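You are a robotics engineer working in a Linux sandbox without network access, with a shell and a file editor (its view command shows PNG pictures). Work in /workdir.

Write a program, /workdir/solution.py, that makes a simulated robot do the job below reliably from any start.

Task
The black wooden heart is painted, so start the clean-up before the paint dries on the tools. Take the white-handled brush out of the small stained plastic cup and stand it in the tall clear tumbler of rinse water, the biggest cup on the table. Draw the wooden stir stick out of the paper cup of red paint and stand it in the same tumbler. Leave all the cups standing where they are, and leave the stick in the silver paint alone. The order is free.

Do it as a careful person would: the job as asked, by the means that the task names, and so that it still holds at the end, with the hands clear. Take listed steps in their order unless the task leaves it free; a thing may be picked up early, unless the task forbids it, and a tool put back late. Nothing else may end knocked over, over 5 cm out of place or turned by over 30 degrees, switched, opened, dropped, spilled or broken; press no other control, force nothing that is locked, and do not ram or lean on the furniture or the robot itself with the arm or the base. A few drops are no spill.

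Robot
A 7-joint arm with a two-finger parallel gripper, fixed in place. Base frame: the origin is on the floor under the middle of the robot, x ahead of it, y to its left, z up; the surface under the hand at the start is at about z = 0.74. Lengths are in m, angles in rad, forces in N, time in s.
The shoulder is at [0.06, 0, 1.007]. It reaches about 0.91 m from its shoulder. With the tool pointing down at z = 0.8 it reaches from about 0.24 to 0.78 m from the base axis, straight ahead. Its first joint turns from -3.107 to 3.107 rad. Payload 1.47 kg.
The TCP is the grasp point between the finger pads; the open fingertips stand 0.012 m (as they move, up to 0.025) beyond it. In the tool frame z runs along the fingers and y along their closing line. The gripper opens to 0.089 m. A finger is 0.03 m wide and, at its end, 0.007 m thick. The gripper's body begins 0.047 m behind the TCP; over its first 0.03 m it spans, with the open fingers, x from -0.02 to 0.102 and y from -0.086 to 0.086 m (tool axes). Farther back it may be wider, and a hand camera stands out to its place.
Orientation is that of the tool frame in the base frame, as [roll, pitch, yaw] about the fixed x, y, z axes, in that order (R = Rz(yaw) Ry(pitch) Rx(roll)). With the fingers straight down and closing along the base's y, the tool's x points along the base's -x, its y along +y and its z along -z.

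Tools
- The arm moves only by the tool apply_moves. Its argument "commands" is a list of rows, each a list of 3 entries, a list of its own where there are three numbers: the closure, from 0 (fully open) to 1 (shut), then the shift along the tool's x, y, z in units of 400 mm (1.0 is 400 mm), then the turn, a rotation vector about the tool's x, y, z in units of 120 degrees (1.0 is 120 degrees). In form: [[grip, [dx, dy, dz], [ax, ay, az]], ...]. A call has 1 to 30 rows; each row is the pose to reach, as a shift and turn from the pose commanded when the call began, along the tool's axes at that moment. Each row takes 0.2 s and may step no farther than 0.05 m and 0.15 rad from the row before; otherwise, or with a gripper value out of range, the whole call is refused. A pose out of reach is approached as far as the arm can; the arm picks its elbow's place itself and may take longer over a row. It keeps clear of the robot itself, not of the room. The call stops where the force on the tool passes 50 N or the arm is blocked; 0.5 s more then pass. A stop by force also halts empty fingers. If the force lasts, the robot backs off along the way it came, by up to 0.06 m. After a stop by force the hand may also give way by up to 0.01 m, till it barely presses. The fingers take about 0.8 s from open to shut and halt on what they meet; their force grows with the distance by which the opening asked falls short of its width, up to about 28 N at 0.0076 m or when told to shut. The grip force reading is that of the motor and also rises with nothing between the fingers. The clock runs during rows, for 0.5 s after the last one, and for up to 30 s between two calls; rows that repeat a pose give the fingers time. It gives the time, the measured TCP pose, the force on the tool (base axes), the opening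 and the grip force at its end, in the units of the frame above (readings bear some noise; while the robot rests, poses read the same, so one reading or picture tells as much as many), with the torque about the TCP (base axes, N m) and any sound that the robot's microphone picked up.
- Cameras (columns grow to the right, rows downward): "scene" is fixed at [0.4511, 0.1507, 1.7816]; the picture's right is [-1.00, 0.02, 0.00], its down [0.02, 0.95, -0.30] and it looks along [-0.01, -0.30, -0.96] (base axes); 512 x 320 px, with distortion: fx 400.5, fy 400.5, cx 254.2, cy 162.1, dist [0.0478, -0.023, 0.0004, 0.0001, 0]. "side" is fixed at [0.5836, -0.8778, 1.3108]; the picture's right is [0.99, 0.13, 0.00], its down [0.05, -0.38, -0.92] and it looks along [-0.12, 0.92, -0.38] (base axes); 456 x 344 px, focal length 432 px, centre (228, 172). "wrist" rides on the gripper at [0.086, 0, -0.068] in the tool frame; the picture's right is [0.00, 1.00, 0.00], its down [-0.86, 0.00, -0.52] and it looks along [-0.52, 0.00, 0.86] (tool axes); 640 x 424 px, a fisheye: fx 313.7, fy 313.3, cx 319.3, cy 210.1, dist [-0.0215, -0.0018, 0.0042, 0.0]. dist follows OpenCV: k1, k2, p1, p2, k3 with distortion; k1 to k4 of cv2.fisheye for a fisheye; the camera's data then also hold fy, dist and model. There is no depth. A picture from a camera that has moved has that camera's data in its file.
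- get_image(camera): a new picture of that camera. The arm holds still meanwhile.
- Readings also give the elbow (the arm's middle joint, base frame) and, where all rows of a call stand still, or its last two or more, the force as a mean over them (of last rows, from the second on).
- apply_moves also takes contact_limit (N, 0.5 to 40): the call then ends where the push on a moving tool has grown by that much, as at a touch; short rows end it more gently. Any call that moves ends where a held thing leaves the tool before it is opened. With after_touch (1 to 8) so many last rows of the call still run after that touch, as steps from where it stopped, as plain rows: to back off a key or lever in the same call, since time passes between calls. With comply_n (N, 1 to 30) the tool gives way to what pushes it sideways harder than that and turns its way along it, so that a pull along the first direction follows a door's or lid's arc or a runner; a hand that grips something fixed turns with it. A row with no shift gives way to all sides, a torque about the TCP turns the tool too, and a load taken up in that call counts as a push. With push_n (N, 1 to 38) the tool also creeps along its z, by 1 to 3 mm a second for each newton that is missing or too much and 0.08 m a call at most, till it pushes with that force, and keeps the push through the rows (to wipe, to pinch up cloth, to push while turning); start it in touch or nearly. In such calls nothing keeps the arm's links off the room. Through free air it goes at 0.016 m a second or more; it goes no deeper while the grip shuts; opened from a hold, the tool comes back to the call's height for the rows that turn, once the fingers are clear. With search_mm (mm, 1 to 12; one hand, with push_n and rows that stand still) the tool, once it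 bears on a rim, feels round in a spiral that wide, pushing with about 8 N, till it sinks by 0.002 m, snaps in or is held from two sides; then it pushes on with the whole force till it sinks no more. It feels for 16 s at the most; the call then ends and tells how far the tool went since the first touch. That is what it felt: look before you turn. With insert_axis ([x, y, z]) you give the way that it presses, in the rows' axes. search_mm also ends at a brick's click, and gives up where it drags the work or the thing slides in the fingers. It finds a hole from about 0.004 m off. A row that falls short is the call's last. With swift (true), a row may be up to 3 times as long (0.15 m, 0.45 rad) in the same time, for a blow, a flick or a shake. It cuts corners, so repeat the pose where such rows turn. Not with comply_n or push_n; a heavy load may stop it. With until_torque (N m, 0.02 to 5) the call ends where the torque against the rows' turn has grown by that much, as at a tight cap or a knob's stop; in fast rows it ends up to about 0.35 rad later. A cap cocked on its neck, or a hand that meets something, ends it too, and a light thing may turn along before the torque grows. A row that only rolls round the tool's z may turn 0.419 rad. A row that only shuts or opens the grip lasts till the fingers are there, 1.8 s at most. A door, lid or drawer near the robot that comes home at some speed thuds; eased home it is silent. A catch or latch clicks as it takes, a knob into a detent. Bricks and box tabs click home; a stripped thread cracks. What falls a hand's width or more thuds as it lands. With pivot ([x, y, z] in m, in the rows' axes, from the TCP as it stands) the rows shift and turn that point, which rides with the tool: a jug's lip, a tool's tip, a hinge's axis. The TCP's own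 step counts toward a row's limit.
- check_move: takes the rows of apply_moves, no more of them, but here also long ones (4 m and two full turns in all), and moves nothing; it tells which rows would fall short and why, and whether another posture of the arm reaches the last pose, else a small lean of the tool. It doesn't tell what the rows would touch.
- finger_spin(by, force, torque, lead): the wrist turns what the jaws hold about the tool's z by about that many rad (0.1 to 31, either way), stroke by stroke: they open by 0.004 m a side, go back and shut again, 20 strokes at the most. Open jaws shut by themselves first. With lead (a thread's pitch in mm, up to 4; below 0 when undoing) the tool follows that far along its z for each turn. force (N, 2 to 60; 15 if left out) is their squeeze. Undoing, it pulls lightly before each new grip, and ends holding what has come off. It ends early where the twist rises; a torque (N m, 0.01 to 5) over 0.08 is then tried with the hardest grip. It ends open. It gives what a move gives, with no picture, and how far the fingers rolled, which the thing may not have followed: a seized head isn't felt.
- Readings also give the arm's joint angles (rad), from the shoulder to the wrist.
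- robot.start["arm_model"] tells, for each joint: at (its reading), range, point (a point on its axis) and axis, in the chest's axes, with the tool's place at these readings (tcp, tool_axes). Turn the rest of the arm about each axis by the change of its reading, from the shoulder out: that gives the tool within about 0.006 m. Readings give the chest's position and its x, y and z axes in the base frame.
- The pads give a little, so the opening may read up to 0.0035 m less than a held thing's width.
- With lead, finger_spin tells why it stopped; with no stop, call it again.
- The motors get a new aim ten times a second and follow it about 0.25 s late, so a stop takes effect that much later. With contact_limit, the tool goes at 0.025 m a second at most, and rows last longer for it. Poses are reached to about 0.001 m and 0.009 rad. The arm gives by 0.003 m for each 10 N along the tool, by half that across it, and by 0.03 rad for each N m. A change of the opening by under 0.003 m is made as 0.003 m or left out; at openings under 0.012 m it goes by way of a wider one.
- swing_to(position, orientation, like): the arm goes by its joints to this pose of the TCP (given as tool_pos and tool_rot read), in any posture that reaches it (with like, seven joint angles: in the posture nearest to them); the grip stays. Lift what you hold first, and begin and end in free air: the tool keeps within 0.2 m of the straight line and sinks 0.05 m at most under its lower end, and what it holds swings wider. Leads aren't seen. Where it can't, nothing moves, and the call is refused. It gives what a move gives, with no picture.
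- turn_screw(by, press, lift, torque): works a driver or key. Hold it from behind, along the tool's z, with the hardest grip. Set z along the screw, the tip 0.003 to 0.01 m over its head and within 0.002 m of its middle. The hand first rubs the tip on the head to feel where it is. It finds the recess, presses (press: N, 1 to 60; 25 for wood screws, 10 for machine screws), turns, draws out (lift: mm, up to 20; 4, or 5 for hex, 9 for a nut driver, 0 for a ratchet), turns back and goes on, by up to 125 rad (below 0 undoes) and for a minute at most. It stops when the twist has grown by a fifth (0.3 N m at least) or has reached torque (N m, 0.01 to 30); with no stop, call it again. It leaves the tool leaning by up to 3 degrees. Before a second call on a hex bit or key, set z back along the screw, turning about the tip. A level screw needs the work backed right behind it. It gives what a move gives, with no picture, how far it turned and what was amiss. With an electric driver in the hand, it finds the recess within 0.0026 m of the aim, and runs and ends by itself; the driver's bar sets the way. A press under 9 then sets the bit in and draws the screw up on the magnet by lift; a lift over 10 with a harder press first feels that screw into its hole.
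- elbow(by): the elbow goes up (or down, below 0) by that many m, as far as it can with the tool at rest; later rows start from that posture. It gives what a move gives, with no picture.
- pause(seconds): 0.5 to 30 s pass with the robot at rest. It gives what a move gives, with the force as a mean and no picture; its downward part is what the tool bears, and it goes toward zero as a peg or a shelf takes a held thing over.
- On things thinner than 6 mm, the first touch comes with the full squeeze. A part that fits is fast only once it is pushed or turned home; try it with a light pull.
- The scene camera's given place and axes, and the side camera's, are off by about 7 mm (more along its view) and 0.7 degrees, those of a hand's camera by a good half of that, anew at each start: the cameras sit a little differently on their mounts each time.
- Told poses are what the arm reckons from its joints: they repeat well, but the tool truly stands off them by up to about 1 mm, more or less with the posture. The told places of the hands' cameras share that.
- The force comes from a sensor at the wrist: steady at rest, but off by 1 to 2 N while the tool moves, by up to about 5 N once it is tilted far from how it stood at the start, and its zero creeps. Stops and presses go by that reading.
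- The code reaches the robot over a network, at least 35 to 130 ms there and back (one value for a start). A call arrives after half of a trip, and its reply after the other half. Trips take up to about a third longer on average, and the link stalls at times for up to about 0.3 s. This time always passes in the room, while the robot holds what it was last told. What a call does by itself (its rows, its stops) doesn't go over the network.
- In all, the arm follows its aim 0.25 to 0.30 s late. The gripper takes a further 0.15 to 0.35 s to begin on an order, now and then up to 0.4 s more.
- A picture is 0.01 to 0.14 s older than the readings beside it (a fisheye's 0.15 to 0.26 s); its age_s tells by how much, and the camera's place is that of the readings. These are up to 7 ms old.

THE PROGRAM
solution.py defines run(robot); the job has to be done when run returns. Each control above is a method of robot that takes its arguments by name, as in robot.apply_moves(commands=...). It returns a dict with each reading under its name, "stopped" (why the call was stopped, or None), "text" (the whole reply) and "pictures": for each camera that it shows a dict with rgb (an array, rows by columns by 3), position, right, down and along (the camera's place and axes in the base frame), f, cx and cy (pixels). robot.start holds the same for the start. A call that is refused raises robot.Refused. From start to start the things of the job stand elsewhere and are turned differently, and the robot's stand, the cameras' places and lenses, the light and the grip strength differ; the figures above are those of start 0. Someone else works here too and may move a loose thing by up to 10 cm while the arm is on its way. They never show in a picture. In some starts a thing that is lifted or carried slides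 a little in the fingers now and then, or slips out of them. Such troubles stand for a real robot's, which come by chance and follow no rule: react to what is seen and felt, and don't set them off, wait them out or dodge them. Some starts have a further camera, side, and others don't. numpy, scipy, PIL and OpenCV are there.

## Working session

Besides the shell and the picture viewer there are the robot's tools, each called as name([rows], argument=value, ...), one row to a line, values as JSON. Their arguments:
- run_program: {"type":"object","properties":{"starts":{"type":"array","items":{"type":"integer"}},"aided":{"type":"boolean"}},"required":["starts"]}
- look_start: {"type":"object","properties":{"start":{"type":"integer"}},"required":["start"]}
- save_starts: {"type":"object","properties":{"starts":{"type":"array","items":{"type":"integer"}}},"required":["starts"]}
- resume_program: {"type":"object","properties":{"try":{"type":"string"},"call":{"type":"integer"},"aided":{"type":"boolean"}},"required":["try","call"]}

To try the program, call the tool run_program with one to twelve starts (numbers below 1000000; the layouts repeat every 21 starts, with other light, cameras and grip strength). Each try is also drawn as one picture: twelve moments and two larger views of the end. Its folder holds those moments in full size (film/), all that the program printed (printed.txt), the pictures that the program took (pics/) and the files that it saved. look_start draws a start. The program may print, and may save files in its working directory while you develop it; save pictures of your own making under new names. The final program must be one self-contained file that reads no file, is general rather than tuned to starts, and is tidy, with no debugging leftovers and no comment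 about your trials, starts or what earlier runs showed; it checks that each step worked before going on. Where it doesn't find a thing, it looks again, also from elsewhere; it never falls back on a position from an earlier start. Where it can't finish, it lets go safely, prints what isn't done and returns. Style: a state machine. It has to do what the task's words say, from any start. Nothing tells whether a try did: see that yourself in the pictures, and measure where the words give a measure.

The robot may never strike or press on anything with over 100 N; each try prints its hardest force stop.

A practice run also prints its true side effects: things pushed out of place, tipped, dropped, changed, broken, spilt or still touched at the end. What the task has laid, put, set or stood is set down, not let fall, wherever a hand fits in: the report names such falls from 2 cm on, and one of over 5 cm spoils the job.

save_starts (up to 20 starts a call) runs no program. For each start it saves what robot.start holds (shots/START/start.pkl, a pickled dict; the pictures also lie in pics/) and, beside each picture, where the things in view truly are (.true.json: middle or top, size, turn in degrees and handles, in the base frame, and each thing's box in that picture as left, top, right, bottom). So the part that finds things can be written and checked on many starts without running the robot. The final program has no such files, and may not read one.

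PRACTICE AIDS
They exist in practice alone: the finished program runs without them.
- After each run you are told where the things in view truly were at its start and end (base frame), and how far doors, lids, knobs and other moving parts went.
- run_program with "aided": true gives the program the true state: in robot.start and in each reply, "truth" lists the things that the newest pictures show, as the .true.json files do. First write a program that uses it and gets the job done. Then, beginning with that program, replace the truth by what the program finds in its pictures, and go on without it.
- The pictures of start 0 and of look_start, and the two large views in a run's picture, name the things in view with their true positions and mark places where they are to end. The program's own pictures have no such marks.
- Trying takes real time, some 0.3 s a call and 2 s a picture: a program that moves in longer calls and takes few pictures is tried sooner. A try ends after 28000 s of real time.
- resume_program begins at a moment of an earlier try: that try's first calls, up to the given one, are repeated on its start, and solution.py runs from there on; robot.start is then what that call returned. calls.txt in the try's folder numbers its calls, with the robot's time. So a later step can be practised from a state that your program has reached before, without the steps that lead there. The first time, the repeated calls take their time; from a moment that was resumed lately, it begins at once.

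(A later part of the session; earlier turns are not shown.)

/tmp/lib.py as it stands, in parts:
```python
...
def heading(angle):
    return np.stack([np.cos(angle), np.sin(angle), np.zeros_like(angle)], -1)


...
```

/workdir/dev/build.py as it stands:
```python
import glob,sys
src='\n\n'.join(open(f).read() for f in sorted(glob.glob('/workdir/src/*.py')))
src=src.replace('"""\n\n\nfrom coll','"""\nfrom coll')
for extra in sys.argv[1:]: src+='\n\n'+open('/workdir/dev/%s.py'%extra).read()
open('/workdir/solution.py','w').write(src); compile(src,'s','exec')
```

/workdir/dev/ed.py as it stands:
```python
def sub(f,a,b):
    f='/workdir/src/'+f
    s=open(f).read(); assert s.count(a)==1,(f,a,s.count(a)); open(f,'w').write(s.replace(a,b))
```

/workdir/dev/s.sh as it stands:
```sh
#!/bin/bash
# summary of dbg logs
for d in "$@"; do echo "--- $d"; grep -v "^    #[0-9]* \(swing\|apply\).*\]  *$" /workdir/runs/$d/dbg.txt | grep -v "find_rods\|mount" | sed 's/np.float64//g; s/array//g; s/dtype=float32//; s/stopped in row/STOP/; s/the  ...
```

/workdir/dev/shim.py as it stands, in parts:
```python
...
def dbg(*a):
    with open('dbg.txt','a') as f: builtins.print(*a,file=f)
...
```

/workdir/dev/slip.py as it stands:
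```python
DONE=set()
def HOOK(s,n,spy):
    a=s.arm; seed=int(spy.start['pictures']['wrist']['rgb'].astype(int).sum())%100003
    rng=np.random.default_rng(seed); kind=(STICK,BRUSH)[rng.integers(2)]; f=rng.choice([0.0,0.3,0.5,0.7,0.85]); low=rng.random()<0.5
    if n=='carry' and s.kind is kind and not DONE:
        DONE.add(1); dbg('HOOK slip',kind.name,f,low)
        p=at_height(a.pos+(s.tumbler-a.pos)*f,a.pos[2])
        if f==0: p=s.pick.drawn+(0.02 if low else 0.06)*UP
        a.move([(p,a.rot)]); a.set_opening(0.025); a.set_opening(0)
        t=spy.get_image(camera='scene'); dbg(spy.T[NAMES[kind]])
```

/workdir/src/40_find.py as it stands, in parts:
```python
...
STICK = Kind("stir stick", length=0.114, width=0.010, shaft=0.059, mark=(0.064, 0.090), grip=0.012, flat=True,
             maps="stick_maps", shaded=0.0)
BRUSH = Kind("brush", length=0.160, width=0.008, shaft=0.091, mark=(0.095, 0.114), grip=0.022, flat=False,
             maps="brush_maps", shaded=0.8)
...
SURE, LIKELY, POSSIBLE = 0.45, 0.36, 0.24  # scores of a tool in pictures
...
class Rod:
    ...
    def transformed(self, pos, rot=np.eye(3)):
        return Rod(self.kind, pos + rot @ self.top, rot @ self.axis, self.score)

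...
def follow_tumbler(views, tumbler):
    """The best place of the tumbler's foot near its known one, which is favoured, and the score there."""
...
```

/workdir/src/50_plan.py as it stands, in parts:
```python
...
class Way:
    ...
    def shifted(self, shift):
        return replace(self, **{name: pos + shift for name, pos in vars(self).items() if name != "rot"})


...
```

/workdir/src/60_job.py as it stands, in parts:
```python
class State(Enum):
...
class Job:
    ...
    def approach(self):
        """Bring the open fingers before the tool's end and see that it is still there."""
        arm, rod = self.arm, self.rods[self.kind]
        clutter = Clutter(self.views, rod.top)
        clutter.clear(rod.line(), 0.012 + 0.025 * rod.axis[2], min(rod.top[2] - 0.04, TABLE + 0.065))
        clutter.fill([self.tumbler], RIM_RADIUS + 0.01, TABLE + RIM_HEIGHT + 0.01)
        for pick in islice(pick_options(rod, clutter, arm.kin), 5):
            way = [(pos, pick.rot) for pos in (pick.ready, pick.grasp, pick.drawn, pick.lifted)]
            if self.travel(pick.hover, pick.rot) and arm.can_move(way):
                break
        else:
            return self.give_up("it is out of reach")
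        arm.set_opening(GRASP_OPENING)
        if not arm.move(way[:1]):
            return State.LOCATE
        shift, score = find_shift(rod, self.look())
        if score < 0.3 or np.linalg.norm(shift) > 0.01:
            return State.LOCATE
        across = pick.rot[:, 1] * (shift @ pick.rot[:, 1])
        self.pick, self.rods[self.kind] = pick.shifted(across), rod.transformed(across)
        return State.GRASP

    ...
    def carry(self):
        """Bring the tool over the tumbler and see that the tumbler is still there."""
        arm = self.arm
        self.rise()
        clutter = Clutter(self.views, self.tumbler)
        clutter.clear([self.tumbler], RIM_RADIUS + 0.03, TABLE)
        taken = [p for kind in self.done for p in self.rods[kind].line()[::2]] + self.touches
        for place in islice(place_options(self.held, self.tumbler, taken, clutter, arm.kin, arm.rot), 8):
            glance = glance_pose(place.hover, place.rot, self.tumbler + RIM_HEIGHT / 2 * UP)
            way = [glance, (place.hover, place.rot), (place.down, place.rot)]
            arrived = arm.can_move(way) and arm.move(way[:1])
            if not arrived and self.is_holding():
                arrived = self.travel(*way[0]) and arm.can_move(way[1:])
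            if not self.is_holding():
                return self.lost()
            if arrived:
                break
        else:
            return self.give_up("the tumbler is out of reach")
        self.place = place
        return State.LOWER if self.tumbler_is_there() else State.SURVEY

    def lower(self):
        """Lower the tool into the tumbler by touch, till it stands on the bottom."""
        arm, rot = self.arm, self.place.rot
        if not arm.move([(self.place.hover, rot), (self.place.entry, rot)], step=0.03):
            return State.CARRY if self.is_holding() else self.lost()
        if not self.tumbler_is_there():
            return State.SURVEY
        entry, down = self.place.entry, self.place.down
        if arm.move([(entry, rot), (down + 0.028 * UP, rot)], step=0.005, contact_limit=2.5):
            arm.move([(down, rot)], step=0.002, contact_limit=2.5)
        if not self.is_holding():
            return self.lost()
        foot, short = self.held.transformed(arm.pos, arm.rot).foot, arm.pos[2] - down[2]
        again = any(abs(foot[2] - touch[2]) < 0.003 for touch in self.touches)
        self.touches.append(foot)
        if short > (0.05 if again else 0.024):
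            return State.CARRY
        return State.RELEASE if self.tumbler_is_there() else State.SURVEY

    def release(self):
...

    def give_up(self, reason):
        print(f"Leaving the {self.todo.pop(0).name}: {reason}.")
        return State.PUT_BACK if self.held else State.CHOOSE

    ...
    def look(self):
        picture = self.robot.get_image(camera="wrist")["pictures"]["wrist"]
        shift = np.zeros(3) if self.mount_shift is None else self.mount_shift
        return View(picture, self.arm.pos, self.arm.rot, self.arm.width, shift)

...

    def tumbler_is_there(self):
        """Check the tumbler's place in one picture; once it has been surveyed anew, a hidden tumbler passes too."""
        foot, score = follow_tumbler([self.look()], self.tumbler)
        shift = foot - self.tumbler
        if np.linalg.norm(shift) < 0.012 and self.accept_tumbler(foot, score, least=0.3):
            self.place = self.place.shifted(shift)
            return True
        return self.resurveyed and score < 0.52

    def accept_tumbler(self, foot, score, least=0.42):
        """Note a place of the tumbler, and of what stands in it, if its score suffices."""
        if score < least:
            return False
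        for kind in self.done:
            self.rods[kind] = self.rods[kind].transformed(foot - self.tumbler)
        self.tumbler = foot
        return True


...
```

View /workdir/runs/019_start108/film.png

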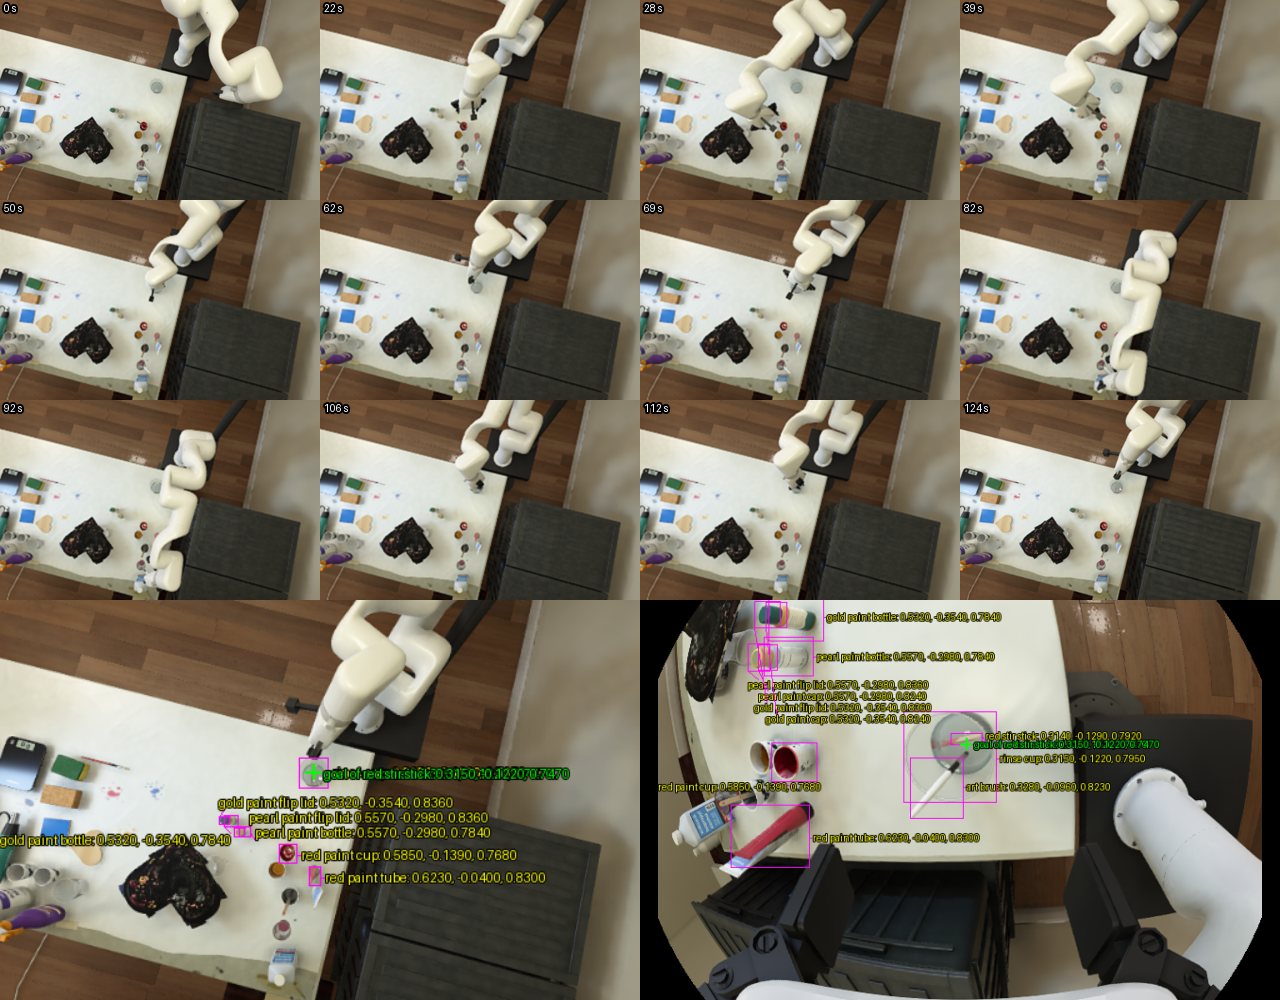

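```bash
cd /workdir/dev; python3 - <<'E'
from ed import sub
f='60_job.py'
sub(f,'''            return self.give_up("the tumbler is out of reach")
        self.place = place
        return State.LOWER if self.tumbler_is_there() else State.SURVEY
''','''            return self.give_up("the tumbler is out of reach") if self.resurveyed else State.SURVEY
        self.place = place
        return self.check_tumbler() or State.LOWER
''')
sub(f,'''        if not self.tumbler_is_there():
            return State.SURVEY
''','''        detour = self.check_tumbler()
        if detour:
            return detour
''')
sub(f,'''        return State.RELEASE if self.tumbler_is_there() else State.SURVEY
''','''        return self.check_tumbler() or State.RELEASE
''')
s=open('/workdir/src/'+f).read()
a=s.index('    def tumbler_is_there'); b=s.index('    def accept_tumbler')
s=s[:a]+s[b:]
open('/workdir/src/'+f,'w').write(s)
sub(f,'''    def give_up(self, reason):''','''    def check_tumbler(self):
        """Look at the tumbler; None if it is still there, or is merely hidden after a new survey has found it."""
        foot, score = follow_tumbler([self.look()], self.tumbler)
        shift = foot - self.tumbler
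        slight = np.linalg.norm(shift) < 0.012
        if not self.accept_tumbler(foot, score, least=0.3 if slight else 0.52):
            return None if self.resurveyed else State.SURVEY
        self.place = self.place.shifted(shift)
        return None if slight else State.CARRY

    def give_up(self, reason):''')
sub(f,'if score < 0.3 or np.linalg.norm(shift) > 0.01:','if score < LIKELY or np.linalg.norm(shift) > 0.01:')
E
cat > fake.py <<'E'
DONE=set()
def HOOK(s,n,spy):
    t=spy.T.get('rinse cup')
    if n=='survey': return
    if 'plan' not in globals():
        rng=np.random.default_rng(int(spy.start['pictures']['wrist']['rgb'].astype(int).sum())%100003)
        globals()['plan']={(k,w):rng.uniform(0.02,0.1)*heading(np.array(rng.uniform(0,6.28))) for k in (STICK,BRUSH) for w in ('locate',rng.choice(['carry','lower']))}
    key=(s.todo[0] if s.todo else None,n)
    if key in plan and key not in DONE:
        DONE.add(key); d=plan[key]; dbg('HOOK fake',key[0].name,n,d)
        if n=='locate': s.rods[s.kind]=s.rods[s.kind].transformed(d)
        else:
            s.accept_tumbler(s.tumbler+d,1)
            if n=='lower': s.place=s.place.shifted(d)
E
cd ..; python3 dev/build.py shim fake
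```

```text
(no output)
```

run_program(starts=[59,61,64,66,68,70], aided=true)

```text
start 59: the program ran to its end; ended at 141 s after 90 calls; force stops 0; side effects: none; picture: runs/020_start59/film.png
truly, at the start (base frame, m): art brush middle [0.822, -0.117, 0.814], turned 179.0 degrees; rinse cup middle [0.408, -0.625, 0.795], turned -163.0 degrees; red stir stick middle [0.577, -0.204, 0.791], turned -20.0 degrees; gold paint flip lid middle [0.532, -0.404, 0.836], turned to -0.0 degrees (shut 0.0, open 150.0); gold paint cap middle [0.532, -0.404, 0.824], turned -1.0 degrees; pearl paint flip lid middle [0.557, -0.348, 0.836], turned to -0.0 degrees (shut 0.0, open 150.0); pearl paint cap middle [0.557, -0.348, 0.824], turned -5.0 degrees; gold paint bottle middle [0.532, -0.404, 0.784], turned -1.0 degrees; pearl paint bottle middle [0.557, -0.348, 0.784], turned -5.0 degrees
truly, at the end (base frame, m): art brush middle [0.389, -0.611, 0.819], turned 161.0 degrees; rinse cup middle [0.408, -0.625, 0.795], turned -163.0 degrees; red stir stick middle [0.413, -0.618, 0.791], turned 97.0 degrees; gold paint flip lid middle [0.532, -0.404, 0.836], turned to -0.0 degrees (shut 0.0, open 150.0); gold paint cap middle [0.532, -0.404, 0.824], turned -1.0 degrees; gold paint bottle middle [0.532, -0.404, 0.784], turned -1.0 degrees; pearl paint flip lid middle [0.557, -0.348, 0.836], turned to -0.0 degrees (shut 0.0, open 150.0); pearl paint cap middle [0.557, -0.348, 0.824], turned -5.0 degrees; pearl paint bottle middle [0.557, -0.348, 0.784], turned -5.0 degrees; portion cup middle [0.691, -0.549, 0.766], turned 157.0 degrees; portion cup middle [0.694, -0.421, 0.766], turned 161.0 degrees; craft brush middle [0.448, -0.878,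 0.744], turned 180.0 degrees; painted heart middle [0.747, -0.507, 0.795], turned -90.0 degrees
truly, parts that move: gold paint flip lid turns from 0 (shut) to 150 (open) degrees: -0 at the start, -0 to -0 on the way, -0 at the end; pearl paint flip lid turns from 0 (shut) to 150 (open) degrees: -0 at the start, -0 to -0 on the way, -0 at the end
The stir stick stands in the tumbler.
The brush stands in the tumbler.

start 61: the program ran to its end; ended at 145 s after 89 calls; force stops 0; side effects: none; picture: runs/020_start61/film.png
truly, at the start (base frame, m): art brush middle [0.822, -0.117, 0.814], turned 179.0 degrees; rinse cup middle [0.417, -0.539, 0.795], turned 153.0 degrees; red stir stick middle [0.577, -0.204, 0.791], turned -20.0 degrees
truly, at the end (base frame, m): art brush middle [0.402, -0.522, 0.818], turned 162.0 degrees; rinse cup middle [0.417, -0.539, 0.795], turned 153.0 degrees; red stir stick middle [0.42, -0.541, 0.791], turned -74.0 degrees; gold paint flip lid middle [0.532, -0.404, 0.836], turned to -0.0 degrees (shut 0.0, open 150.0); gold paint cap middle [0.532, -0.404, 0.824], turned -1.0 degrees; pearl paint flip lid middle [0.557, -0.348, 0.836], turned to -0.0 degrees (shut 0.0, open 150.0); gold paint bottle middle [0.532, -0.404, 0.784], turned -1.0 degrees; pearl paint cap middle [0.557, -0.348, 0.824], turned -5.0 degrees; pearl paint bottle middle [0.557, -0.348, 0.784], turned -5.0 degrees; portion cup middle [0.691, -0.549, 0.766], turned 157.0 degrees; portion cup middle [0.694, -0.421, 0.766], turned 161.0 degrees; painted heart middle [0.747, -0.507, 0.795], turned -90.0 degrees; craft brush middle [0.448, -0.878, 0.744], turned 180.0 degrees
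truly, parts that move: pearl paint flip lid turns from 0 (shut) to 150 (open) degrees: -0 at the start, -0 to -0 on the way, -0 at the end; gold paint flip lid turns from 0 (shut) to 150 (open) degrees: -0 at the start, -0 to -0 on the way, -0 at the end
The stir stick stands in the tumbler.
The brush stands in the tumbler.

start 64: the program ran to its end; ended at 142 s after 97 calls; force stops 0; side effects: none; picture: runs/020_start64/film.png
truly, at the start (base frame, m): art brush middle [0.822, -0.117, 0.814], turned 179.0 degrees; rinse cup middle [0.309, -0.179, 0.795], turned -164.0 degrees; red stir stick middle [0.577, -0.204, 0.791], turned -20.0 degrees; tote lid middle [0.525, 0.395, 0.886], turned -90.0 degrees; red paint tube middle [0.623, -0.09, 0.83], turned 173.0 degrees; texture paste tube middle [0.68, -0.061, 0.837], turned 169.0 degrees
truly, at the end (base frame, m): art brush middle [0.321, -0.186, 0.813], turned -126.0 degrees; rinse cup middle [0.309, -0.179, 0.795], turned -164.0 degrees; red stir stick middle [0.306, -0.184, 0.79], turned -90.0 degrees; pearl paint flip lid middle [0.557, -0.348, 0.836], turned to -0.0 degrees (shut 0.0, open 150.0); pearl paint cap middle [0.557, -0.348, 0.824], turned -5.0 degrees; gold paint flip lid middle [0.532, -0.404, 0.836], turned to -0.0 degrees (shut 0.0, open 150.0); gold paint cap middle [0.532, -0.404, 0.824], turned -1.0 degrees; red paint cup middle [0.585, -0.189, 0.768], turned -6.0 degrees; red paint tube middle [0.623, -0.09, 0.83], turned 173.0 degrees; pearl paint bottle middle [0.557, -0.348, 0.784], turned -5.0 degrees; gold paint bottle middle [0.532, -0.404, 0.784], turned -1.0 degrees
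truly, parts that move: pearl paint flip lid turns from 0 (shut) to 150 (open) degrees: -0 at the start, -0 to -0 on the way, -0 at the end; gold paint flip lid turns from 0 (shut) to 150 (open) degrees: -0 at the start, -0 to -0 on the way, -0 at the end
The stir stick stands in the tumbler.
The brush stands in the tumbler.

start 66: the program ran to its end; ended at 144 s after 94 calls; force stops 0; side effects: none; picture: runs/020_start66/film.png
truly, at the start (base frame, m): art brush middle [0.822, -0.067, 0.814], turned 179.0 degrees; rinse cup middle [0.315, -0.122, 0.795], turned -78.0 degrees; red stir stick middle [0.577, -0.154, 0.791], turned -20.0 degrees; pearl paint flip lid middle [0.557, -0.298, 0.836], turned to -0.0 degrees (shut 0.0, open 150.0); gold paint flip lid middle [0.532, -0.354, 0.836], turned to -0.0 degrees (shut 0.0, open 150.0); pearl paint cap middle [0.557, -0.298, 0.824], turned -5.0 degrees; gold paint cap middle [0.532, -0.354, 0.824], turned -1.0 degrees; pearl paint bottle middle [0.557, -0.298, 0.784], turned -5.0 degrees; gold paint bottle middle [0.532, -0.354, 0.784], turned -1.0 degrees; red paint cup middle [0.585, -0.139, 0.768], turned -6.0 degrees; red paint tube middle [0.623, -0.04, 0.83], turned 173.0 degrees; gold paint cup middle [0.647, -0.158, 0.768], turned -10.0 degrees; texture paste tube middle [0.68, -0.011, 0.837], turned 169.0 degrees
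truly, at the end (base frame, m): art brush middle [0.327, -0.096, 0.822], turned -166.0 degrees; rinse cup middle [0.315, -0.122, 0.795], turned -78.0 degrees; red stir stick middle [0.312, -0.123, 0.79], turned -81.0 degrees; pearl paint flip lid middle [0.557, -0.298, 0.836], turned to -0.0 degrees (shut 0.0, open 150.0); pearl paint cap middle [0.557, -0.298, 0.824], turned -5.0 degrees; gold paint flip lid middle [0.532, -0.354, 0.836], turned to -0.0 degrees (shut 0.0, open 150.0); gold paint cap middle [0.532, -0.354, 0.824], turned -1.0 degrees; red paint cup middle [0.585, -0.138, 0.768], turned -5.0 degrees; red paint tube middle [0.623, -0.04, 0.83], turned 173.0 degrees; pearl paint bottle middle [0.557, -0.298, 0.784], turned -5.0 degrees; gold paint bottle middle [0.532, -0.354, 0.784], turned -1.0 degrees
truly, parts that move: pearl paint flip lid turns from 0 (shut) to 150 (open) degrees: -0 at the start, -0 to -0 on the way, -0 at the end; gold paint flip lid turns from 0 (shut) to 150 (open) degrees: -0 at the start, -0 to -0 on the way, -0 at the end
The stir stick stands in the tumbler.
The brush stands in the tumbler.

start 68: the program ran to its end; ended at 137 s after 92 calls; force stops 0; side effects: none; picture: runs/020_start68/film.png
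truly, at the start (base frame, m): art brush middle [0.872, -0.067, 0.814], turned 179.0 degrees; rinse cup middle [0.383, -0.243, 0.795], turned 125.0 degrees; red stir stick middle [0.627, -0.154, 0.791], turned -20.0 degrees; red paint tube middle [0.673, -0.04, 0.83], turned 173.0 degrees; texture paste tube middle [0.73, -0.011, 0.837], turned 169.0 degrees; red paint cup middle [0.635, -0.139, 0.768], turned -6.0 degrees
truly, at the end (base frame, m): art brush middle [0.367, -0.218, 0.822], turned -84.0 degrees; rinse cup middle [0.383, -0.243, 0.795], turned 125.0 degrees; red stir stick middle [0.388, -0.248, 0.792], turned -97.0 degrees; gold paint flip lid middle [0.582, -0.354, 0.836], turned to -0.0 degrees (shut 0.0, open 150.0); gold paint cap middle [0.582, -0.354, 0.824], turned -1.0 degrees; pearl paint flip lid middle [0.607, -0.298, 0.836], turned to -0.0 degrees (shut 0.0, open 150.0); pearl paint cap middle [0.607, -0.298, 0.824], turned -5.0 degrees; gold paint bottle middle [0.582, -0.354, 0.784], turned -1.0 degrees; pearl paint bottle middle [0.607, -0.298, 0.784], turned -5.0 degrees; red paint cup middle [0.636, -0.139, 0.768], turned -6.0 degrees
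truly, parts that move: pearl paint flip lid turns from 0 (shut) to 150 (open) degrees: -0 at the start, -0 to -0 on the way, -0 at the end; gold paint flip lid turns from 0 (shut) to 150 (open) degrees: -0 at the start, -0 to -0 on the way, -0 at the end
The stir stick stands in the tumbler.
The brush stands in the tumbler.

start 70: the program ran to its end; ended at 139 s after 89 calls; force stops 0; side effects: none; picture: runs/020_start70/film.png
truly, at the start (base frame, m): art brush middle [0.822, -0.067, 0.814], turned 179.0 degrees; rinse cup middle [0.374, -0.069, 0.795], turned 3.0 degrees; red stir stick middle [0.577, -0.154, 0.791], turned -20.0 degrees; red paint tube middle [0.623, -0.04, 0.83], turned 173.0 degrees; texture paste tube middle [0.68, -0.011, 0.837], turned 169.0 degrees; tube cap middle [0.623, -0.04, 0.751], turned 173.0 degrees; red paint cup middle [0.585, -0.139, 0.768], turned -6.0 degrees; tote lid middle [0.525, 0.445, 0.886], turned -90.0 degrees; tube cap middle [0.68, -0.011, 0.754], turned 169.0 degrees
truly, at the end (base frame, m): art brush middle [0.37, -0.039, 0.822], turned -115.0 degrees; rinse cup middle [0.374, -0.069, 0.795], turned 3.0 degrees; red stir stick middle [0.373, -0.072, 0.791], turned -116.0 degrees; pearl paint flip lid middle [0.557, -0.298, 0.836], turned to -0.0 degrees (shut 0.0, open 150.0); red paint tube middle [0.623, -0.04, 0.83], turned 173.0 degrees; pearl paint cap middle [0.557, -0.298, 0.824], turned -5.0 degrees; red paint cup middle [0.585, -0.139, 0.768], turned -6.0 degrees; gold paint flip lid middle [0.532, -0.354, 0.836], turned to -0.0 degrees (shut 0.0, open 150.0); gold paint cap middle [0.532, -0.354, 0.824], turned -1.0 degrees; pearl paint bottle middle [0.557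, -0.298, 0.784], turned -5.0 degrees; tube cap middle [0.623, -0.04, 0.751], turned 173.0 degrees; texture paste tube middle [0.68, -0.011, 0.837], turned 169.0 degrees; gold paint bottle middle [0.532, -0.354, 0.784], turned -1.0 degrees; gold paint cup middle [0.647, -0.158, 0.768], turned -10.0 degrees
truly, parts that move: pearl paint flip lid turns from 0 (shut) to 150 (open) degrees: -0 at the start, -0 to -0 on the way, -0 at the end; gold paint flip lid turns from 0 (shut) to 150 (open) degrees: -0 at the start, -0 to -0 on the way, -0 at the end
The stir stick stands in the tumbler.
The brush stands in the tumbler.
```

```bash
cd /workdir; sed -e 's/kind=(STICK,BRUSH)\[rng.integers(2)\]; f=rng.choice(\[0.0,0.3,0.5,0.7,0.85\])/kind=STICK; f=rng.choice([0.3,0.5,0.6,0.7])/' dev/slip.py > dev/slip2.py; python3 dev/build.py shim slip2
```

```text
(no output)
```

run_program(starts=[59,72,76,78,68,70], aided=true)

```text
start 59: the program ran to its end; ended at 156 s after 87 calls; force stops 0; side effects: red stick was dropped, not set down; picture: runs/021_start59/film.png
truly, at the start (base frame, m): art brush middle [0.822, -0.117, 0.814], turned 179.0 degrees; rinse cup middle [0.408, -0.625, 0.795], turned -163.0 degrees; red stir stick middle [0.577, -0.204, 0.791], turned -20.0 degrees; gold paint flip lid middle [0.532, -0.404, 0.836], turned to -0.0 degrees (shut 0.0, open 150.0); gold paint cap middle [0.532, -0.404, 0.824], turned -1.0 degrees; pearl paint flip lid middle [0.557, -0.348, 0.836], turned to -0.0 degrees (shut 0.0, open 150.0); pearl paint cap middle [0.557, -0.348, 0.824], turned -5.0 degrees; gold paint bottle middle [0.532, -0.404, 0.784], turned -1.0 degrees; pearl paint bottle middle [0.557, -0.348, 0.784], turned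 -5.0 degrees
truly, at the end (base frame, m): art brush middle [0.392, -0.611, 0.818], turned 108.0 degrees; rinse cup middle [0.408, -0.625, 0.795], turned -163.0 degrees; red stir stick middle [0.418, -0.465, 0.741], turned 6.0 degrees; gold paint flip lid middle [0.532, -0.404, 0.836], turned to -0.0 degrees (shut 0.0, open 150.0); gold paint cap middle [0.532, -0.404, 0.824], turned -1.0 degrees; gold paint bottle middle [0.532, -0.404, 0.784], turned -1.0 degrees; pearl paint flip lid middle [0.557, -0.348, 0.836], turned to -0.0 degrees (shut 0.0, open 150.0); craft brush middle [0.448, -0.878, 0.744], turned 180.0 degrees; pearl paint cap middle [0.557, -0.348, 0.824], turned -5.0 degrees; pearl paint bottle middle [0.557, -0.348, 0.784], turned -5.0 degrees; portion cup middle [0.691, -0.549, 0.766], turned 157.0 degrees
truly, parts that move: gold paint flip lid turns from 0 (shut) to 150 (open) degrees: -0 at the start, -0 to -0 on the way, -0 at the end; pearl paint flip lid turns from 0 (shut) to 150 (open) degrees: -0 at the start, -0 to -0 on the way, -0 at the end
The stir stick slipped out of the fingers; looking for it.
Leaving the stir stick: it is out of reach.
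NOT DONE: the stir stick is not seen standing in the tumbler.
The brush stands in the tumbler.

start 72: the program ran to its end; ended at 245 s after 158 calls; force stops 0; side effects: none; picture: runs/021_start72/film.png
truly, at the start (base frame, m): art brush middle [0.822, -0.017, 0.814], turned 179.0 degrees; rinse cup middle [0.266, -0.061, 0.795], turned 17.0 degrees; red stir stick middle [0.577, -0.104, 0.791], turned -20.0 degrees; tote lid middle [0.525, 0.495, 0.886], turned -90.0 degrees; storage tote middle [0.525, 0.495, 0.737], turned -90.0 degrees
truly, at the end (base frame, m): art brush middle [0.269, -0.045, 0.813], turned -125.0 degrees; rinse cup middle [0.268, -0.058, 0.795], turned 14.0 degrees; red stir stick middle [0.271, -0.124, 0.741], turned 104.0 degrees; pearl paint flip lid middle [0.557, -0.248, 0.836], turned to -0.0 degrees (shut 0.0, open 150.0); pearl paint cap middle [0.557, -0.248, 0.824], turned -5.0 degrees; gold paint flip lid middle [0.532, -0.304, 0.836], turned to -0.0 degrees (shut 0.0, open 150.0); gold paint cap middle [0.532, -0.304, 0.824], turned -1.0 degrees; red paint cup middle [0.585, -0.089, 0.768], turned -6.0 degrees; pearl paint bottle middle [0.557, -0.248, 0.784], turned -5.0 degrees; red paint tube middle [0.623, 0.01, 0.83], turned 173.0 degrees; gold paint bottle middle [0.532, -0.304, 0.784], turned -1.0 degrees
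truly, parts that move: pearl paint flip lid turns from 0 (shut) to 150 (open) degrees: -0 at the start, -0 to -0 on the way, -0 at the end; gold paint flip lid turns from 0 (shut) to 150 (open) degrees: -0 at the start, -0 to -0 on the way, -0 at the end; alcohol sprayer trigger turns from 0 (shut) to 20 (open) degrees: -0 at the start, -0 to -0 on the way, -0 at the end
The stir stick slipped out of the fingers; looking for it.
Leaving the stir stick: the tumbler is not found.
NOT DONE: the stir stick is not seen standing in the tumbler.
The brush stands in the tumbler.

start 76: the program ran to its end; ended at 286 s after 180 calls; force stops 0; side effects: red stick was dropped, not set down; picture: runs/021_start76/film.png
truly, at the start (base frame, m): art brush middle [0.822, -0.017, 0.814], turned 179.0 degrees; rinse cup middle [0.287, -0.147, 0.795], turned -66.0 degrees; red stir stick middle [0.577, -0.104, 0.791], turned -20.0 degrees; red paint tube middle [0.623, 0.01, 0.83], turned 173.0 degrees; texture paste tube middle [0.68, 0.039, 0.837], turned 169.0 degrees; red paint cup middle [0.585, -0.089, 0.768], turned -6.0 degrees; tube cap middle [0.623, 0.01, 0.751], turned 173.0 degrees; pearl paint flip lid middle [0.557, -0.248, 0.836], turned to -0.0 degrees (shut 0.0, open 150.0); tube cap middle [0.68, 0.039, 0.754], turned 169.0 degrees; pearl paint cap middle [0.557, -0.248, 0.824], turned -5.0 degrees; gold paint cup middle [0.647, -0.108, 0.768], turned -10.0 degrees
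truly, at the end (base frame, m): art brush middle [0.278, -0.12, 0.821], turned -76.0 degrees; rinse cup middle [0.287, -0.147, 0.795], turned -66.0 degrees; red stir stick middle [0.269, -0.148, 0.798], turned -76.0 degrees; pearl paint flip lid middle [0.557, -0.248, 0.836], turned to -0.0 degrees (shut 0.0, open 150.0); gold paint flip lid middle [0.532, -0.304, 0.836], turned to -0.0 degrees (shut 0.0, open 150.0); pearl paint cap middle [0.557, -0.248, 0.824], turned -5.0 degrees; gold paint cap middle [0.532, -0.304, 0.824], turned -1.0 degrees; pearl paint bottle middle [0.557, -0.248, 0.784], turned -5.0 degrees; gold paint bottle middle [0.532, -0.304, 0.784], turned -1.0 degrees; red paint cup middle [0.587, -0.089, 0.768], turned -9.0 degrees; red paint tube middle [0.623, 0.01, 0.83], turned 173.0 degrees; gold paint cup middle [0.647, -0.108, 0.768], turned -10.0 degrees
truly, parts that move: pearl paint flip lid turns from 0 (shut) to 150 (open) degrees: -0 at the start, -0 to -0 on the way, -0 at the end; gold paint flip lid turns from 0 (shut) to 150 (open) degrees: -0 at the start, -0 to -0 on the way, -0 at the end
The stir stick slipped out of the fingers; looking for it.
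The stir stick slipped out of the fingers; looking for it.
The stir stick stands in the tumbler.
The brush stands in the tumbler.

start 78: the program ran to its end; ended at 351 s after 191 calls; force stops 0; side effects: red cup was pushed out of place; red stick was dropped, not set down; picture: runs/021_start78/film.png
truly, at the start (base frame, m): art brush middle [0.872, -0.067, 0.814], turned 179.0 degrees; rinse cup middle [0.424, -0.132, 0.795], turned 4.0 degrees; red stir stick middle [0.627, -0.154, 0.791], turned -20.0 degrees; gold paint flip lid middle [0.582, -0.354, 0.836], turned to -0.0 degrees (shut 0.0, open 150.0); gold paint cap middle [0.582, -0.354, 0.824], turned -1.0 degrees; pearl paint flip lid middle [0.607, -0.298, 0.836], turned to -0.0 degrees (shut 0.0, open 150.0); pearl paint cap middle [0.607, -0.298, 0.824], turned -5.0 degrees; gold paint bottle middle [0.582, -0.354, 0.784], turned -1.0 degrees
truly, at the end (base frame, m): art brush middle [0.449, -0.122, 0.822], turned -168.0 degrees; rinse cup middle [0.424, -0.132, 0.795], turned 4.0 degrees; red stir stick middle [0.68, -0.08, 0.741], turned -71.0 degrees; pearl paint flip lid middle [0.607, -0.298, 0.836], turned to -0.0 degrees (shut 0.0, open 150.0); pearl paint cap middle [0.607, -0.298, 0.824], turned -5.0 degrees; gold paint flip lid middle [0.582, -0.354, 0.836], turned to -0.0 degrees (shut 0.0, open 150.0); gold paint cap middle [0.582, -0.354, 0.824], turned -1.0 degrees; red paint tube middle [0.673, -0.04, 0.83], turned 173.0 degrees; pearl paint bottle middle [0.607, -0.298, 0.784], turned -5.0 degrees; gold paint bottle middle [0.582, -0.354, 0.784], turned -1.0 degrees; red paint cup middle [0.668, -0.11, 0.769], turned 58.0 degrees; tube cap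 middle [0.673, -0.04, 0.751], turned 173.0 degrees
truly, parts that move: gold paint flip lid turns from 0 (shut) to 150 (open) degrees: -0 at the start, -0 to -0 on the way, -0 at the end; pearl paint flip lid turns from 0 (shut) to 150 (open) degrees: -0 at the start, -0 to -0 on the way, -0 at the end
The stir stick slipped out of the fingers; looking for it.
The stir stick slipped out of the fingers; looking for it.
Leaving the stir stick: too many attempts.
NOT DONE: the stir stick is not seen standing in the tumbler.
The brush stands in the tumbler.

start 68: the program ran to its end; ended at 212 s after 129 calls; force stops 0; side effects: none; picture: runs/021_start68/film.png
truly, at the start (base frame, m): art brush middle [0.872, -0.067, 0.814], turned 179.0 degrees; rinse cup middle [0.383, -0.243, 0.795], turned 125.0 degrees; red stir stick middle [0.627, -0.154, 0.791], turned -20.0 degrees; red paint tube middle [0.673, -0.04, 0.83], turned 173.0 degrees; texture paste tube middle [0.73, -0.011, 0.837], turned 169.0 degrees; red paint cup middle [0.635, -0.139, 0.768], turned -6.0 degrees
truly, at the end (base frame, m): art brush middle [0.382, -0.218, 0.82], turned -115.0 degrees; rinse cup middle [0.383, -0.243, 0.795], turned 125.0 degrees; red stir stick middle [0.584, -0.233, 0.741], turned 78.0 degrees; gold paint flip lid middle [0.582, -0.354, 0.836], turned to -0.0 degrees (shut 0.0, open 150.0); gold paint cap middle [0.582, -0.354, 0.824], turned -1.0 degrees; pearl paint flip lid middle [0.607, -0.298, 0.836], turned to -0.0 degrees (shut 0.0, open 150.0); pearl paint cap middle [0.607, -0.298, 0.824], turned -5.0 degrees; gold paint bottle middle [0.582, -0.354, 0.784], turned -1.0 degrees; pearl paint bottle middle [0.607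, -0.298, 0.784], turned -5.0 degrees; red paint cup middle [0.635, -0.138, 0.768], turned -5.0 degrees
truly, parts that move: pearl paint flip lid turns from 0 (shut) to 150 (open) degrees: -0 at the start, -0 to -0 on the way, -0 at the end; gold paint flip lid turns from 0 (shut) to 150 (open) degrees: -0 at the start, -0 to -0 on the way, -0 at the end
The stir stick slipped out of the fingers; looking for it.
The stir stick slipped out of the fingers; looking for it.
Leaving the stir stick: it is out of reach.
NOT DONE: the stir stick is not seen standing in the tumbler.
The brush stands in the tumbler.

start 70: the program ran to its end; ended at 185 s after 108 calls; force stops 0; side effects: none; picture: runs/021_start70/film.png
truly, at the start (base frame, m): art brush middle [0.822, -0.067, 0.814], turned 179.0 degrees; rinse cup middle [0.374, -0.069, 0.795], turned 3.0 degrees; red stir stick middle [0.577, -0.154, 0.791], turned -20.0 degrees; red paint tube middle [0.623, -0.04, 0.83], turned 173.0 degrees; texture paste tube middle [0.68, -0.011, 0.837], turned 169.0 degrees; tube cap middle [0.623, -0.04, 0.751], turned 173.0 degrees; red paint cup middle [0.585, -0.139, 0.768], turned -6.0 degrees; tote lid middle [0.525, 0.445, 0.886], turned -90.0 degrees; tube cap middle [0.68, -0.011, 0.754], turned 169.0 degrees
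truly, at the end (base frame, m): art brush middle [0.384, -0.043, 0.821], turned -144.0 degrees; rinse cup middle [0.374, -0.069, 0.795], turned 3.0 degrees; red stir stick middle [0.372, -0.072, 0.79], turned -57.0 degrees; red paint tube middle [0.623, -0.04, 0.83], turned 173.0 degrees; red paint cup middle [0.585, -0.139, 0.768], turned -6.0 degrees; pearl paint flip lid middle [0.557, -0.298, 0.836], turned to -0.0 degrees (shut 0.0, open 150.0); pearl paint cap middle [0.557, -0.298, 0.824], turned -5.0 degrees; gold paint flip lid middle [0.532, -0.354, 0.836], turned to -0.0 degrees (shut 0.0, open 150.0); tube cap middle [0.623, -0.04, 0.751], turned 173.0 degrees; texture paste tube middle [0.68, -0.011, 0.837], turned 169.0 degrees; gold paint cap middle [0.532, -0.354, 0.824], turned -1.0 degrees; pearl paint bottle middle [0.557, -0.298, 0.784], turned -5.0 degrees; gold paint cup middle [0.647, -0.158, 0.768], turned -10.0 degrees
truly, parts that move: pearl paint flip lid turns from 0 (shut) to 150 (open) degrees: -0 at the start, -0 to -0 on the way, -0 at the end; gold paint flip lid turns from 0 (shut) to 150 (open) degrees: -0 at the start, -0 to -0 on the way, -0 at the end
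The stir stick slipped out of the fingers; looking for it.
The stir stick stands in the tumbler.
The brush stands in the tumbler.
```

```bash
cd /workdir; for s in 59 72 76 68; do echo "-- $s"; W=160 dev/s.sh 021_start$s | grep -v "REFUSED" | sed -n '/HOOK/,/choose brush/p' | grep -v "find_rod.*brush\|find_standing.*None\|^== \(grasp\|approach\|confirm\)" | awk '!(/inhand/ && p ~ /inhand/){print} {p=$0}' | head -44; done
```

```text
-- 59
HOOK slip stir stick 0.5 True
{'name': 'red stir stick', 'centre': [0.418, -0.465, 0.741], 'size': [0.01, 0.002, 0.114], 'yaw': 6.0, 'tilt': 90, 'foot_top_z': [0.74, 0.742]}
 follow_tumbler 0.3s ('0.77', ([ 1., -2.]), 'err', ([-1., 1.]))
== survey stir stick 59.1
 find_rod 7.4s ('stir stick', None)
 find_rod 7.4s ('stir stick', '0.57 mid [ 0.416 -0.463 0.744] ax [ 0.11 -0.99 -0.07] err [-0.0021 0.0017 0.0033]')
 find_tumblers 2.4s ([0.56, 0.25, 0.21], ([ 0.408, -0.62 , 0.74 ]), ([-0. , 0.005]))
== locate stir stick 82.9
 find_rod 1.1s ('stir stick', '0.66 mid [ 0.418 -0.464 0.742] ax [ 0.1 -0.99 -0.03] err [-0.0003 0.001 0.0013]')
 pick z [ 0.1864 0.3745 -0.9083] x [0.4048 0.8131 0.4183] slant 53.0
== choose brush 104.1
-- 72
HOOK slip stir stick 0.7 True
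{'name': 'red stir stick', 'centre': [0.298, -0.15, 0.741], 'size': [0.01, 0.002, 0.114], 'yaw': 136.0, 'tilt': 90, 'foot_top_z': [0.74, 0.742]}
 follow_tumbler 0.3s ('0.74', ([-3., 0.]), 'err', ([1., 1.]))
== survey stir stick 55.2
 find_rod 5.0s ('stir stick', '0.61 mid [ 0.299 -0.147 0.733] ax [-0.7 -0.71 -0. ] err [ 0.0009 0.0031 -0.0078]')
 find_tumblers 3.9s ([0.55, 0.24, 0.23], ([ 0.27, -0.06, 0.74]), ([0.004, 0.001]))
== locate stir stick 64.1
 find_rod 0.9s ('stir stick', '0.64 mid [ 0.298 -0.148 0.737] ax [-0.7 -0.72 -0.01] err [-0.0001 0.002 -0.0042]')
 find_shift 0.0s (([ 0. , -0.001, 0. ], ), (0.5806280906594349))
 pick z [ 0.2461 0.2519 -0.936 ] x [0.6541 0.6695 0.3521] slant 70.0
 #56 apply 88.9 [0.2756, -0.1716, 0.7683] [-0.7, -0.1, -0.1, 2.9, 0.7, 0.5, -2.3] 0.0355 [0.6, -0.1, 0.4] STOP 5: touch
== draw stir stick 90.7
== carry stir stick 95.0
 inhand middle true [0.0197 0.0001 0.0366] est [0.0192 0.0001 0.0414]
 follow_tumbler 0.1s ('0.36', ([-166., 56.]), 'err', ([-162., 57.]))
 place z [-0.743 -0.0002 -0.6693] x [ 0.6693 -0.0005 -0.743 ] axis [-0.3746 -0. 0.9272] foot [0.0089 0. 0.034 ]
== survey stir stick 100.1
 inhand middle true [ 0.0191 -0.0001 0.0373] est [0.0192 0.0001 0.0414]
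 find_tumblers 1.3s ([0.25, 0.23, 0.23], ([ 0.71, -0.7 , 0.74]), ([ 0.444, -0.639]))
 inhand middle true [ 0.0196 -0.0001 0.0372] est [0.0192 0.0001 0.0414]
 follow_tumbler 0.2s ('0.20', ([-21., 63.]), 'err', ([-17., 64.]))
 inhand middle true [0.0195 0.0005 0.0367] est [0.0192 0.0001 0.0414]
 follow_tumbler 0.2s ('0.32', ([-111., -92.]), 'err', ([ 333., -731.]))
 inhand middle true [0.0193 0.0004 0.0367] est [0.0192 0.0001 0.0414]
 follow_tumbler 0.2s ('0.29', ([170., 38.]), 'err', ([626., 59.]))
 inhand middle true [0.0201 0.0003 0.037 ] est [0.0192 0.0001 0.0414]
 follow_tumbler 0.2s ('0.26', ([-26., -66.]), 'err', ([ 318., -739.]))
 inhand middle true [0.0193 0. 0.0376] est [0.0192 0.0001 0.0414]
 find_tumblers 4.2s ([0.3, 0.21, 0.21], ([ 0.268, -0.06 , 0.74 ]), ([0.002, 0.001]))
 inhand middle true [0.0194 0.0007 0.0372] est [0.0192 0.0001 0.0414]
 follow_tumbler 0.2s ('0.19', ([-17., 62.]), 'err', ([-13., 63.]))
 inhand middle true [ 0.0197 -0.0001 0.0369] est [0.0192 0.0001 0.0414]
 follow_tumbler 0.2s ('0.18', ([-16., 61.]), 'err', ([-14., 62.]))
 inhand middle true [0.0195 0.001 0.0373] est [0.0192 0.0001 0.0414]
 find_tumblers 7.9s ([0.21, 0.21, 0.21], ([ 0.266, -0.058, 0.74 ]), ([0. , 0.003]))
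 inhand middle true [0.0194 0.0004 0.0373] est [0.0192 0.0001 0.0414]
 follow_tumbler 0.2s ('0.20', ([-19., 62.]), 'err', ([-15., 63.]))
== put_back brush 159.9
 #119 apply 186.3 [0.2424, -0.1269, 0.8069] [-0.7, -0.7, -0.2, 3.1, 0.3, 0.6, -1.2] 0.0095 [0.6, 0.2, -0.1] STOP 20: touch
== choose brush 189.0
-- 76
HOOK slip stir stick 0.7 True
{'name': 'red stir stick', 'centre': [0.334, -0.216, 0.741], 'size': [0.01, 0.002, 0.114], 'yaw': -21.0, 'tilt': 90, 'foot_top_z': [0.74, 0.742]}
 follow_tumbler 0.3s ('0.72', ([0., 2.]), 'err', ([-1., 1.]))
== survey stir stick 57.9
 find_rod 9.4s ('stir stick', '0.61 mid [ 0.333 -0.214 0.74 ] ax [-0.36 -0.93 0.01] err [-0.001 0.0018 -0.0006]')
 find_tumblers 1.4s ([0.59, 0.27, 0.22], ([ 0.286, -0.148, 0.74 ]), ([-0.001, -0.001]))
== locate stir stick 69.3
 find_rod 1.2s ('stir stick', '0.63 mid [ 0.332 -0.215 0.743] ax [-0.36 -0.93 -0.1 ] err [-0.0019 0.0007 0.002 ]')
 find_shift 0.0s (([0.001, 0.001, 0. ], ), (0.6205974459622149))
 pick z [ 0.1558 0.4012 -0.9026] x [0.3267 0.8414 0.4304] slant 70.0
 #61 apply 101.8 [0.3207, -0.2469, 0.7686] [-1.0, 0.2, 0.0, 2.4, 0.5, 0.8, -2.6] 0.036 [0.3, -0.3, 0.5] STOP 7: touch
== draw stir stick 103.5
== carry stir stick 107.7
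 inhand middle true [ 0.0126 -0. 0.0488] est [ 0.0195 -0.0004 0.038 ]
 follow_tumbler 0.1s ('0.52', ([6., 4.]), 'err', ([5., 3.]))
 place z [-0.6476 -0.3739 -0.664 ] x [ 0.575 0.332 -0.7478] axis [-0.3244 -0.1873 0.9272] foot [0.0066 0.0084 0.034 ]
== lower stir stick 112.7
 inhand middle true [ 0.013 -0.0003 0.0486] est [ 0.0195 -0.0004 0.038 ]
 follow_tumbler 0.1s ('0.61', ([-8., -3.]), 'err', ([-3., -0.]))
 inhand middle true [0.0128 0.0001 0.0481] est [ 0.0195 -0.0004 0.038 ]
 follow_tumbler 0.1s ('0.28', ([7., 4.]), 'err', ([4., 4.]))
== survey stir stick 122.9
 #74 swing 127.0 [0.3362, -0.0793, 1.0772] [-0.6, -0.5, 0.3, 2.2, 0.0, 1.6, -0.6] 0.0 [0.9, 1.9, 2.5] the held thing left the tool; the commanded pose is now th
 inhand middle true [-0.1147 0.0307 0.3565] est [ 0.0195 -0.0004 0.038 ]
 find_tumblers 1.2s ([0.28, 0.23, 0.22], ([ 0.292, -0.146, 0.74 ]), ([0.005, 0.001]))
 inhand middle true [-0.0576 -0.1505 0.4095] est [ 0.0195 -0.0004 0.038 ]
 follow_tumbler 0.2s ('0.76', ([ 2., -1.]), 'err', ([-1., -1.]))
== carry stir stick 139.9
 follow_tumbler 0.3s ('0.73', ([-1., 3.]), 'err', ([-2., 2.]))
== survey stir stick 153.2
 find_rod 5.1s ('stir stick', '0.51 mid [ 0.407 -0.041 0.738] ax [ 0.16 -0.99 -0.02] err [-0.0014 0.0008 -0.0025]')
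 find_tumblers 1.3s ([0.59, 0.28, 0.23], ([ 0.286, -0.148, 0.74 ]), ([-0.001, -0.001]))
== locate stir stick 162.2
 find_rod 1.2s ('stir stick', '0.60 mid [ 0.407 -0.04 0.741] ax [ 0.18 -0.98 0. ] err [-0.0014 0.002 0.0003]')
 find_shift 0.0s (([0., 0., 0.], ), (0.5927918503681818))
 pick z [-0.1344 0.7509 -0.6466] x [-0.1139 0.6365 0.7629] slant 40.0
 #117 apply 191.5 [0.413, -0.0723, 0.7674] [-0.6, 0.5, 0.0, 2.2, 0.6, 1.2, -2.7] 0.0355 [0.5, -0.4, 0.7] STOP 6: touch
== draw stir stick 193.1
== carry stir stick 197.3
 inhand middle true [-0.0001 -0.001 0.0411] est [ 0.0013 -0.0009 0.0424]
 follow_tumbler 0.1s ('0.62', ([-1., 0.]), 'err', ([-2., -1.]))
 place z [-0.4381 -0.0058 -0.8989] x [ 0.8989 -0.0049 -0.4381] axis [-0.2419 0. 0.9703] foot [0.0029 0. 0.02 ]
== lower stir stick 203.6
 inhand middle true [-0.0001 -0.0005 0.041 ] est [ 0.0013 -0.0009 0.0424]
-- 68
HOOK slip stir stick 0.7 False
{'name': 'red stir stick', 'centre': [0.47, -0.272, 0.741], 'size': [0.01, 0.002, 0.114], 'yaw': -147.0, 'tilt': 90, 'foot_top_z': [0.74, 0.742]}
 follow_tumbler 0.3s ('0.77', ([0., 0.]), 'err', ([-1., 3.]))
== survey stir stick 55.5
 find_rod 9.2s ('stir stick', '0.47 mid [ 0.468 -0.266 0.743] ax [ 0.55 -0.84 -0.02] err [-0.0017 0.006 0.002 ]')
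 find_tumblers 1.3s ([0.54, 0.24, 0.24], ([ 0.382, -0.238, 0.74 ]), ([-0.001, 0.005]))
== locate stir stick 64.3
 find_rod 1.2s ('stir stick', '0.62 mid [ 0.468 -0.266 0.742] ax [ 0.55 -0.84 -0.02] err [-0.0016 0.0056 0.0015]')
 find_shift 0.0s (([ 0.002, -0.004, 0. ], ), (0.6446828345457712))
 pick z [-0.2388 0.366 -0.8995] x [ 0.4915 -0.7533 -0.437 ] slant 65.0
 #55 apply 89.4 [0.4862, -0.2939, 0.7686] [-0.7, 0.8, -0.0, 1.5, 0.2, 1.3, 0.3] 0.0357 [0.4, 0.1, 0.3] STOP 6: touch
== draw stir stick 91.0
== carry stir stick 95.3
 inhand middle true [-0.0127 -0.0001 0.0372] est [-0.0179 0.0006 0.0384]
 follow_tumbler 0.1s ('0.64', ([ 2., -5.]), 'err', ([ 1., -0.]))
 place z [-0.3863 -0.6716 -0.6322] x [-0.3185 -0.5461 0.7748] axis [-0.121 -0.2095 0.9703] foot [0.0014 0.0025 0.034 ]
== lower stir stick 101.1
 inhand middle true [-0.0125 0.0002 0.0377] est [-0.0179 0.0006 0.0384]
 follow_tumbler 0.1s ('0.31', ([164., -59.]), 'err', ([165., -59.]))
== survey stir stick 103.1
 inhand middle true [-0.0129 0.0007 0.0367] est [-0.0179 0.0006 0.0384]
 find_tumblers 1.2s ([0.55, 0.25, 0.24], ([ 0.384, -0.238, 0.74 ]), ([0.001, 0.005]))
== carry stir stick 114.5
 #74 apply 121.3 [0.4103, -0.1959, 1.0541] [-1.2, -0.3, 0.9, 2.1, -0.3, 1.4, 1.8] 0.0 [0.0, -0.4, -0.4] STOP 12: the held thing left the tool; the commanded pos
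 follow_tumbler 0.3s ('0.74', ([-3., -3.]), 'err', ([-2., 2.]))
== survey stir stick 131.6
 find_rod 3.9s ('stir stick', '0.50 mid [ 0.579 -0.231 0.743] ax [ 0.97 -0.19 -0.12] err [-0.005 0.0017 0.0017]')
 find_tumblers 1.2s ([0.44, 0.24, 0.23], ([ 0.382, -0.236, 0.74 ]), ([-0.001, 0.007]))
 follow_tumbler 0.2s ('0.74', ([ 0., -7.]), 'err', ([-1., -0.]))
== locate stir stick 152.7
 find_rod 1.3s ('stir stick', '0.66 mid [ 0.581 -0.23 0.743] ax [ 0.98 -0.2 0. ] err [-0.0033 0.003 0.002 ]')
 pick z [-0.2388 0.366 -0.8995] x [ 0.4915 -0.7533 -0.437 ] slant 52.0
== choose brush 157.1
```

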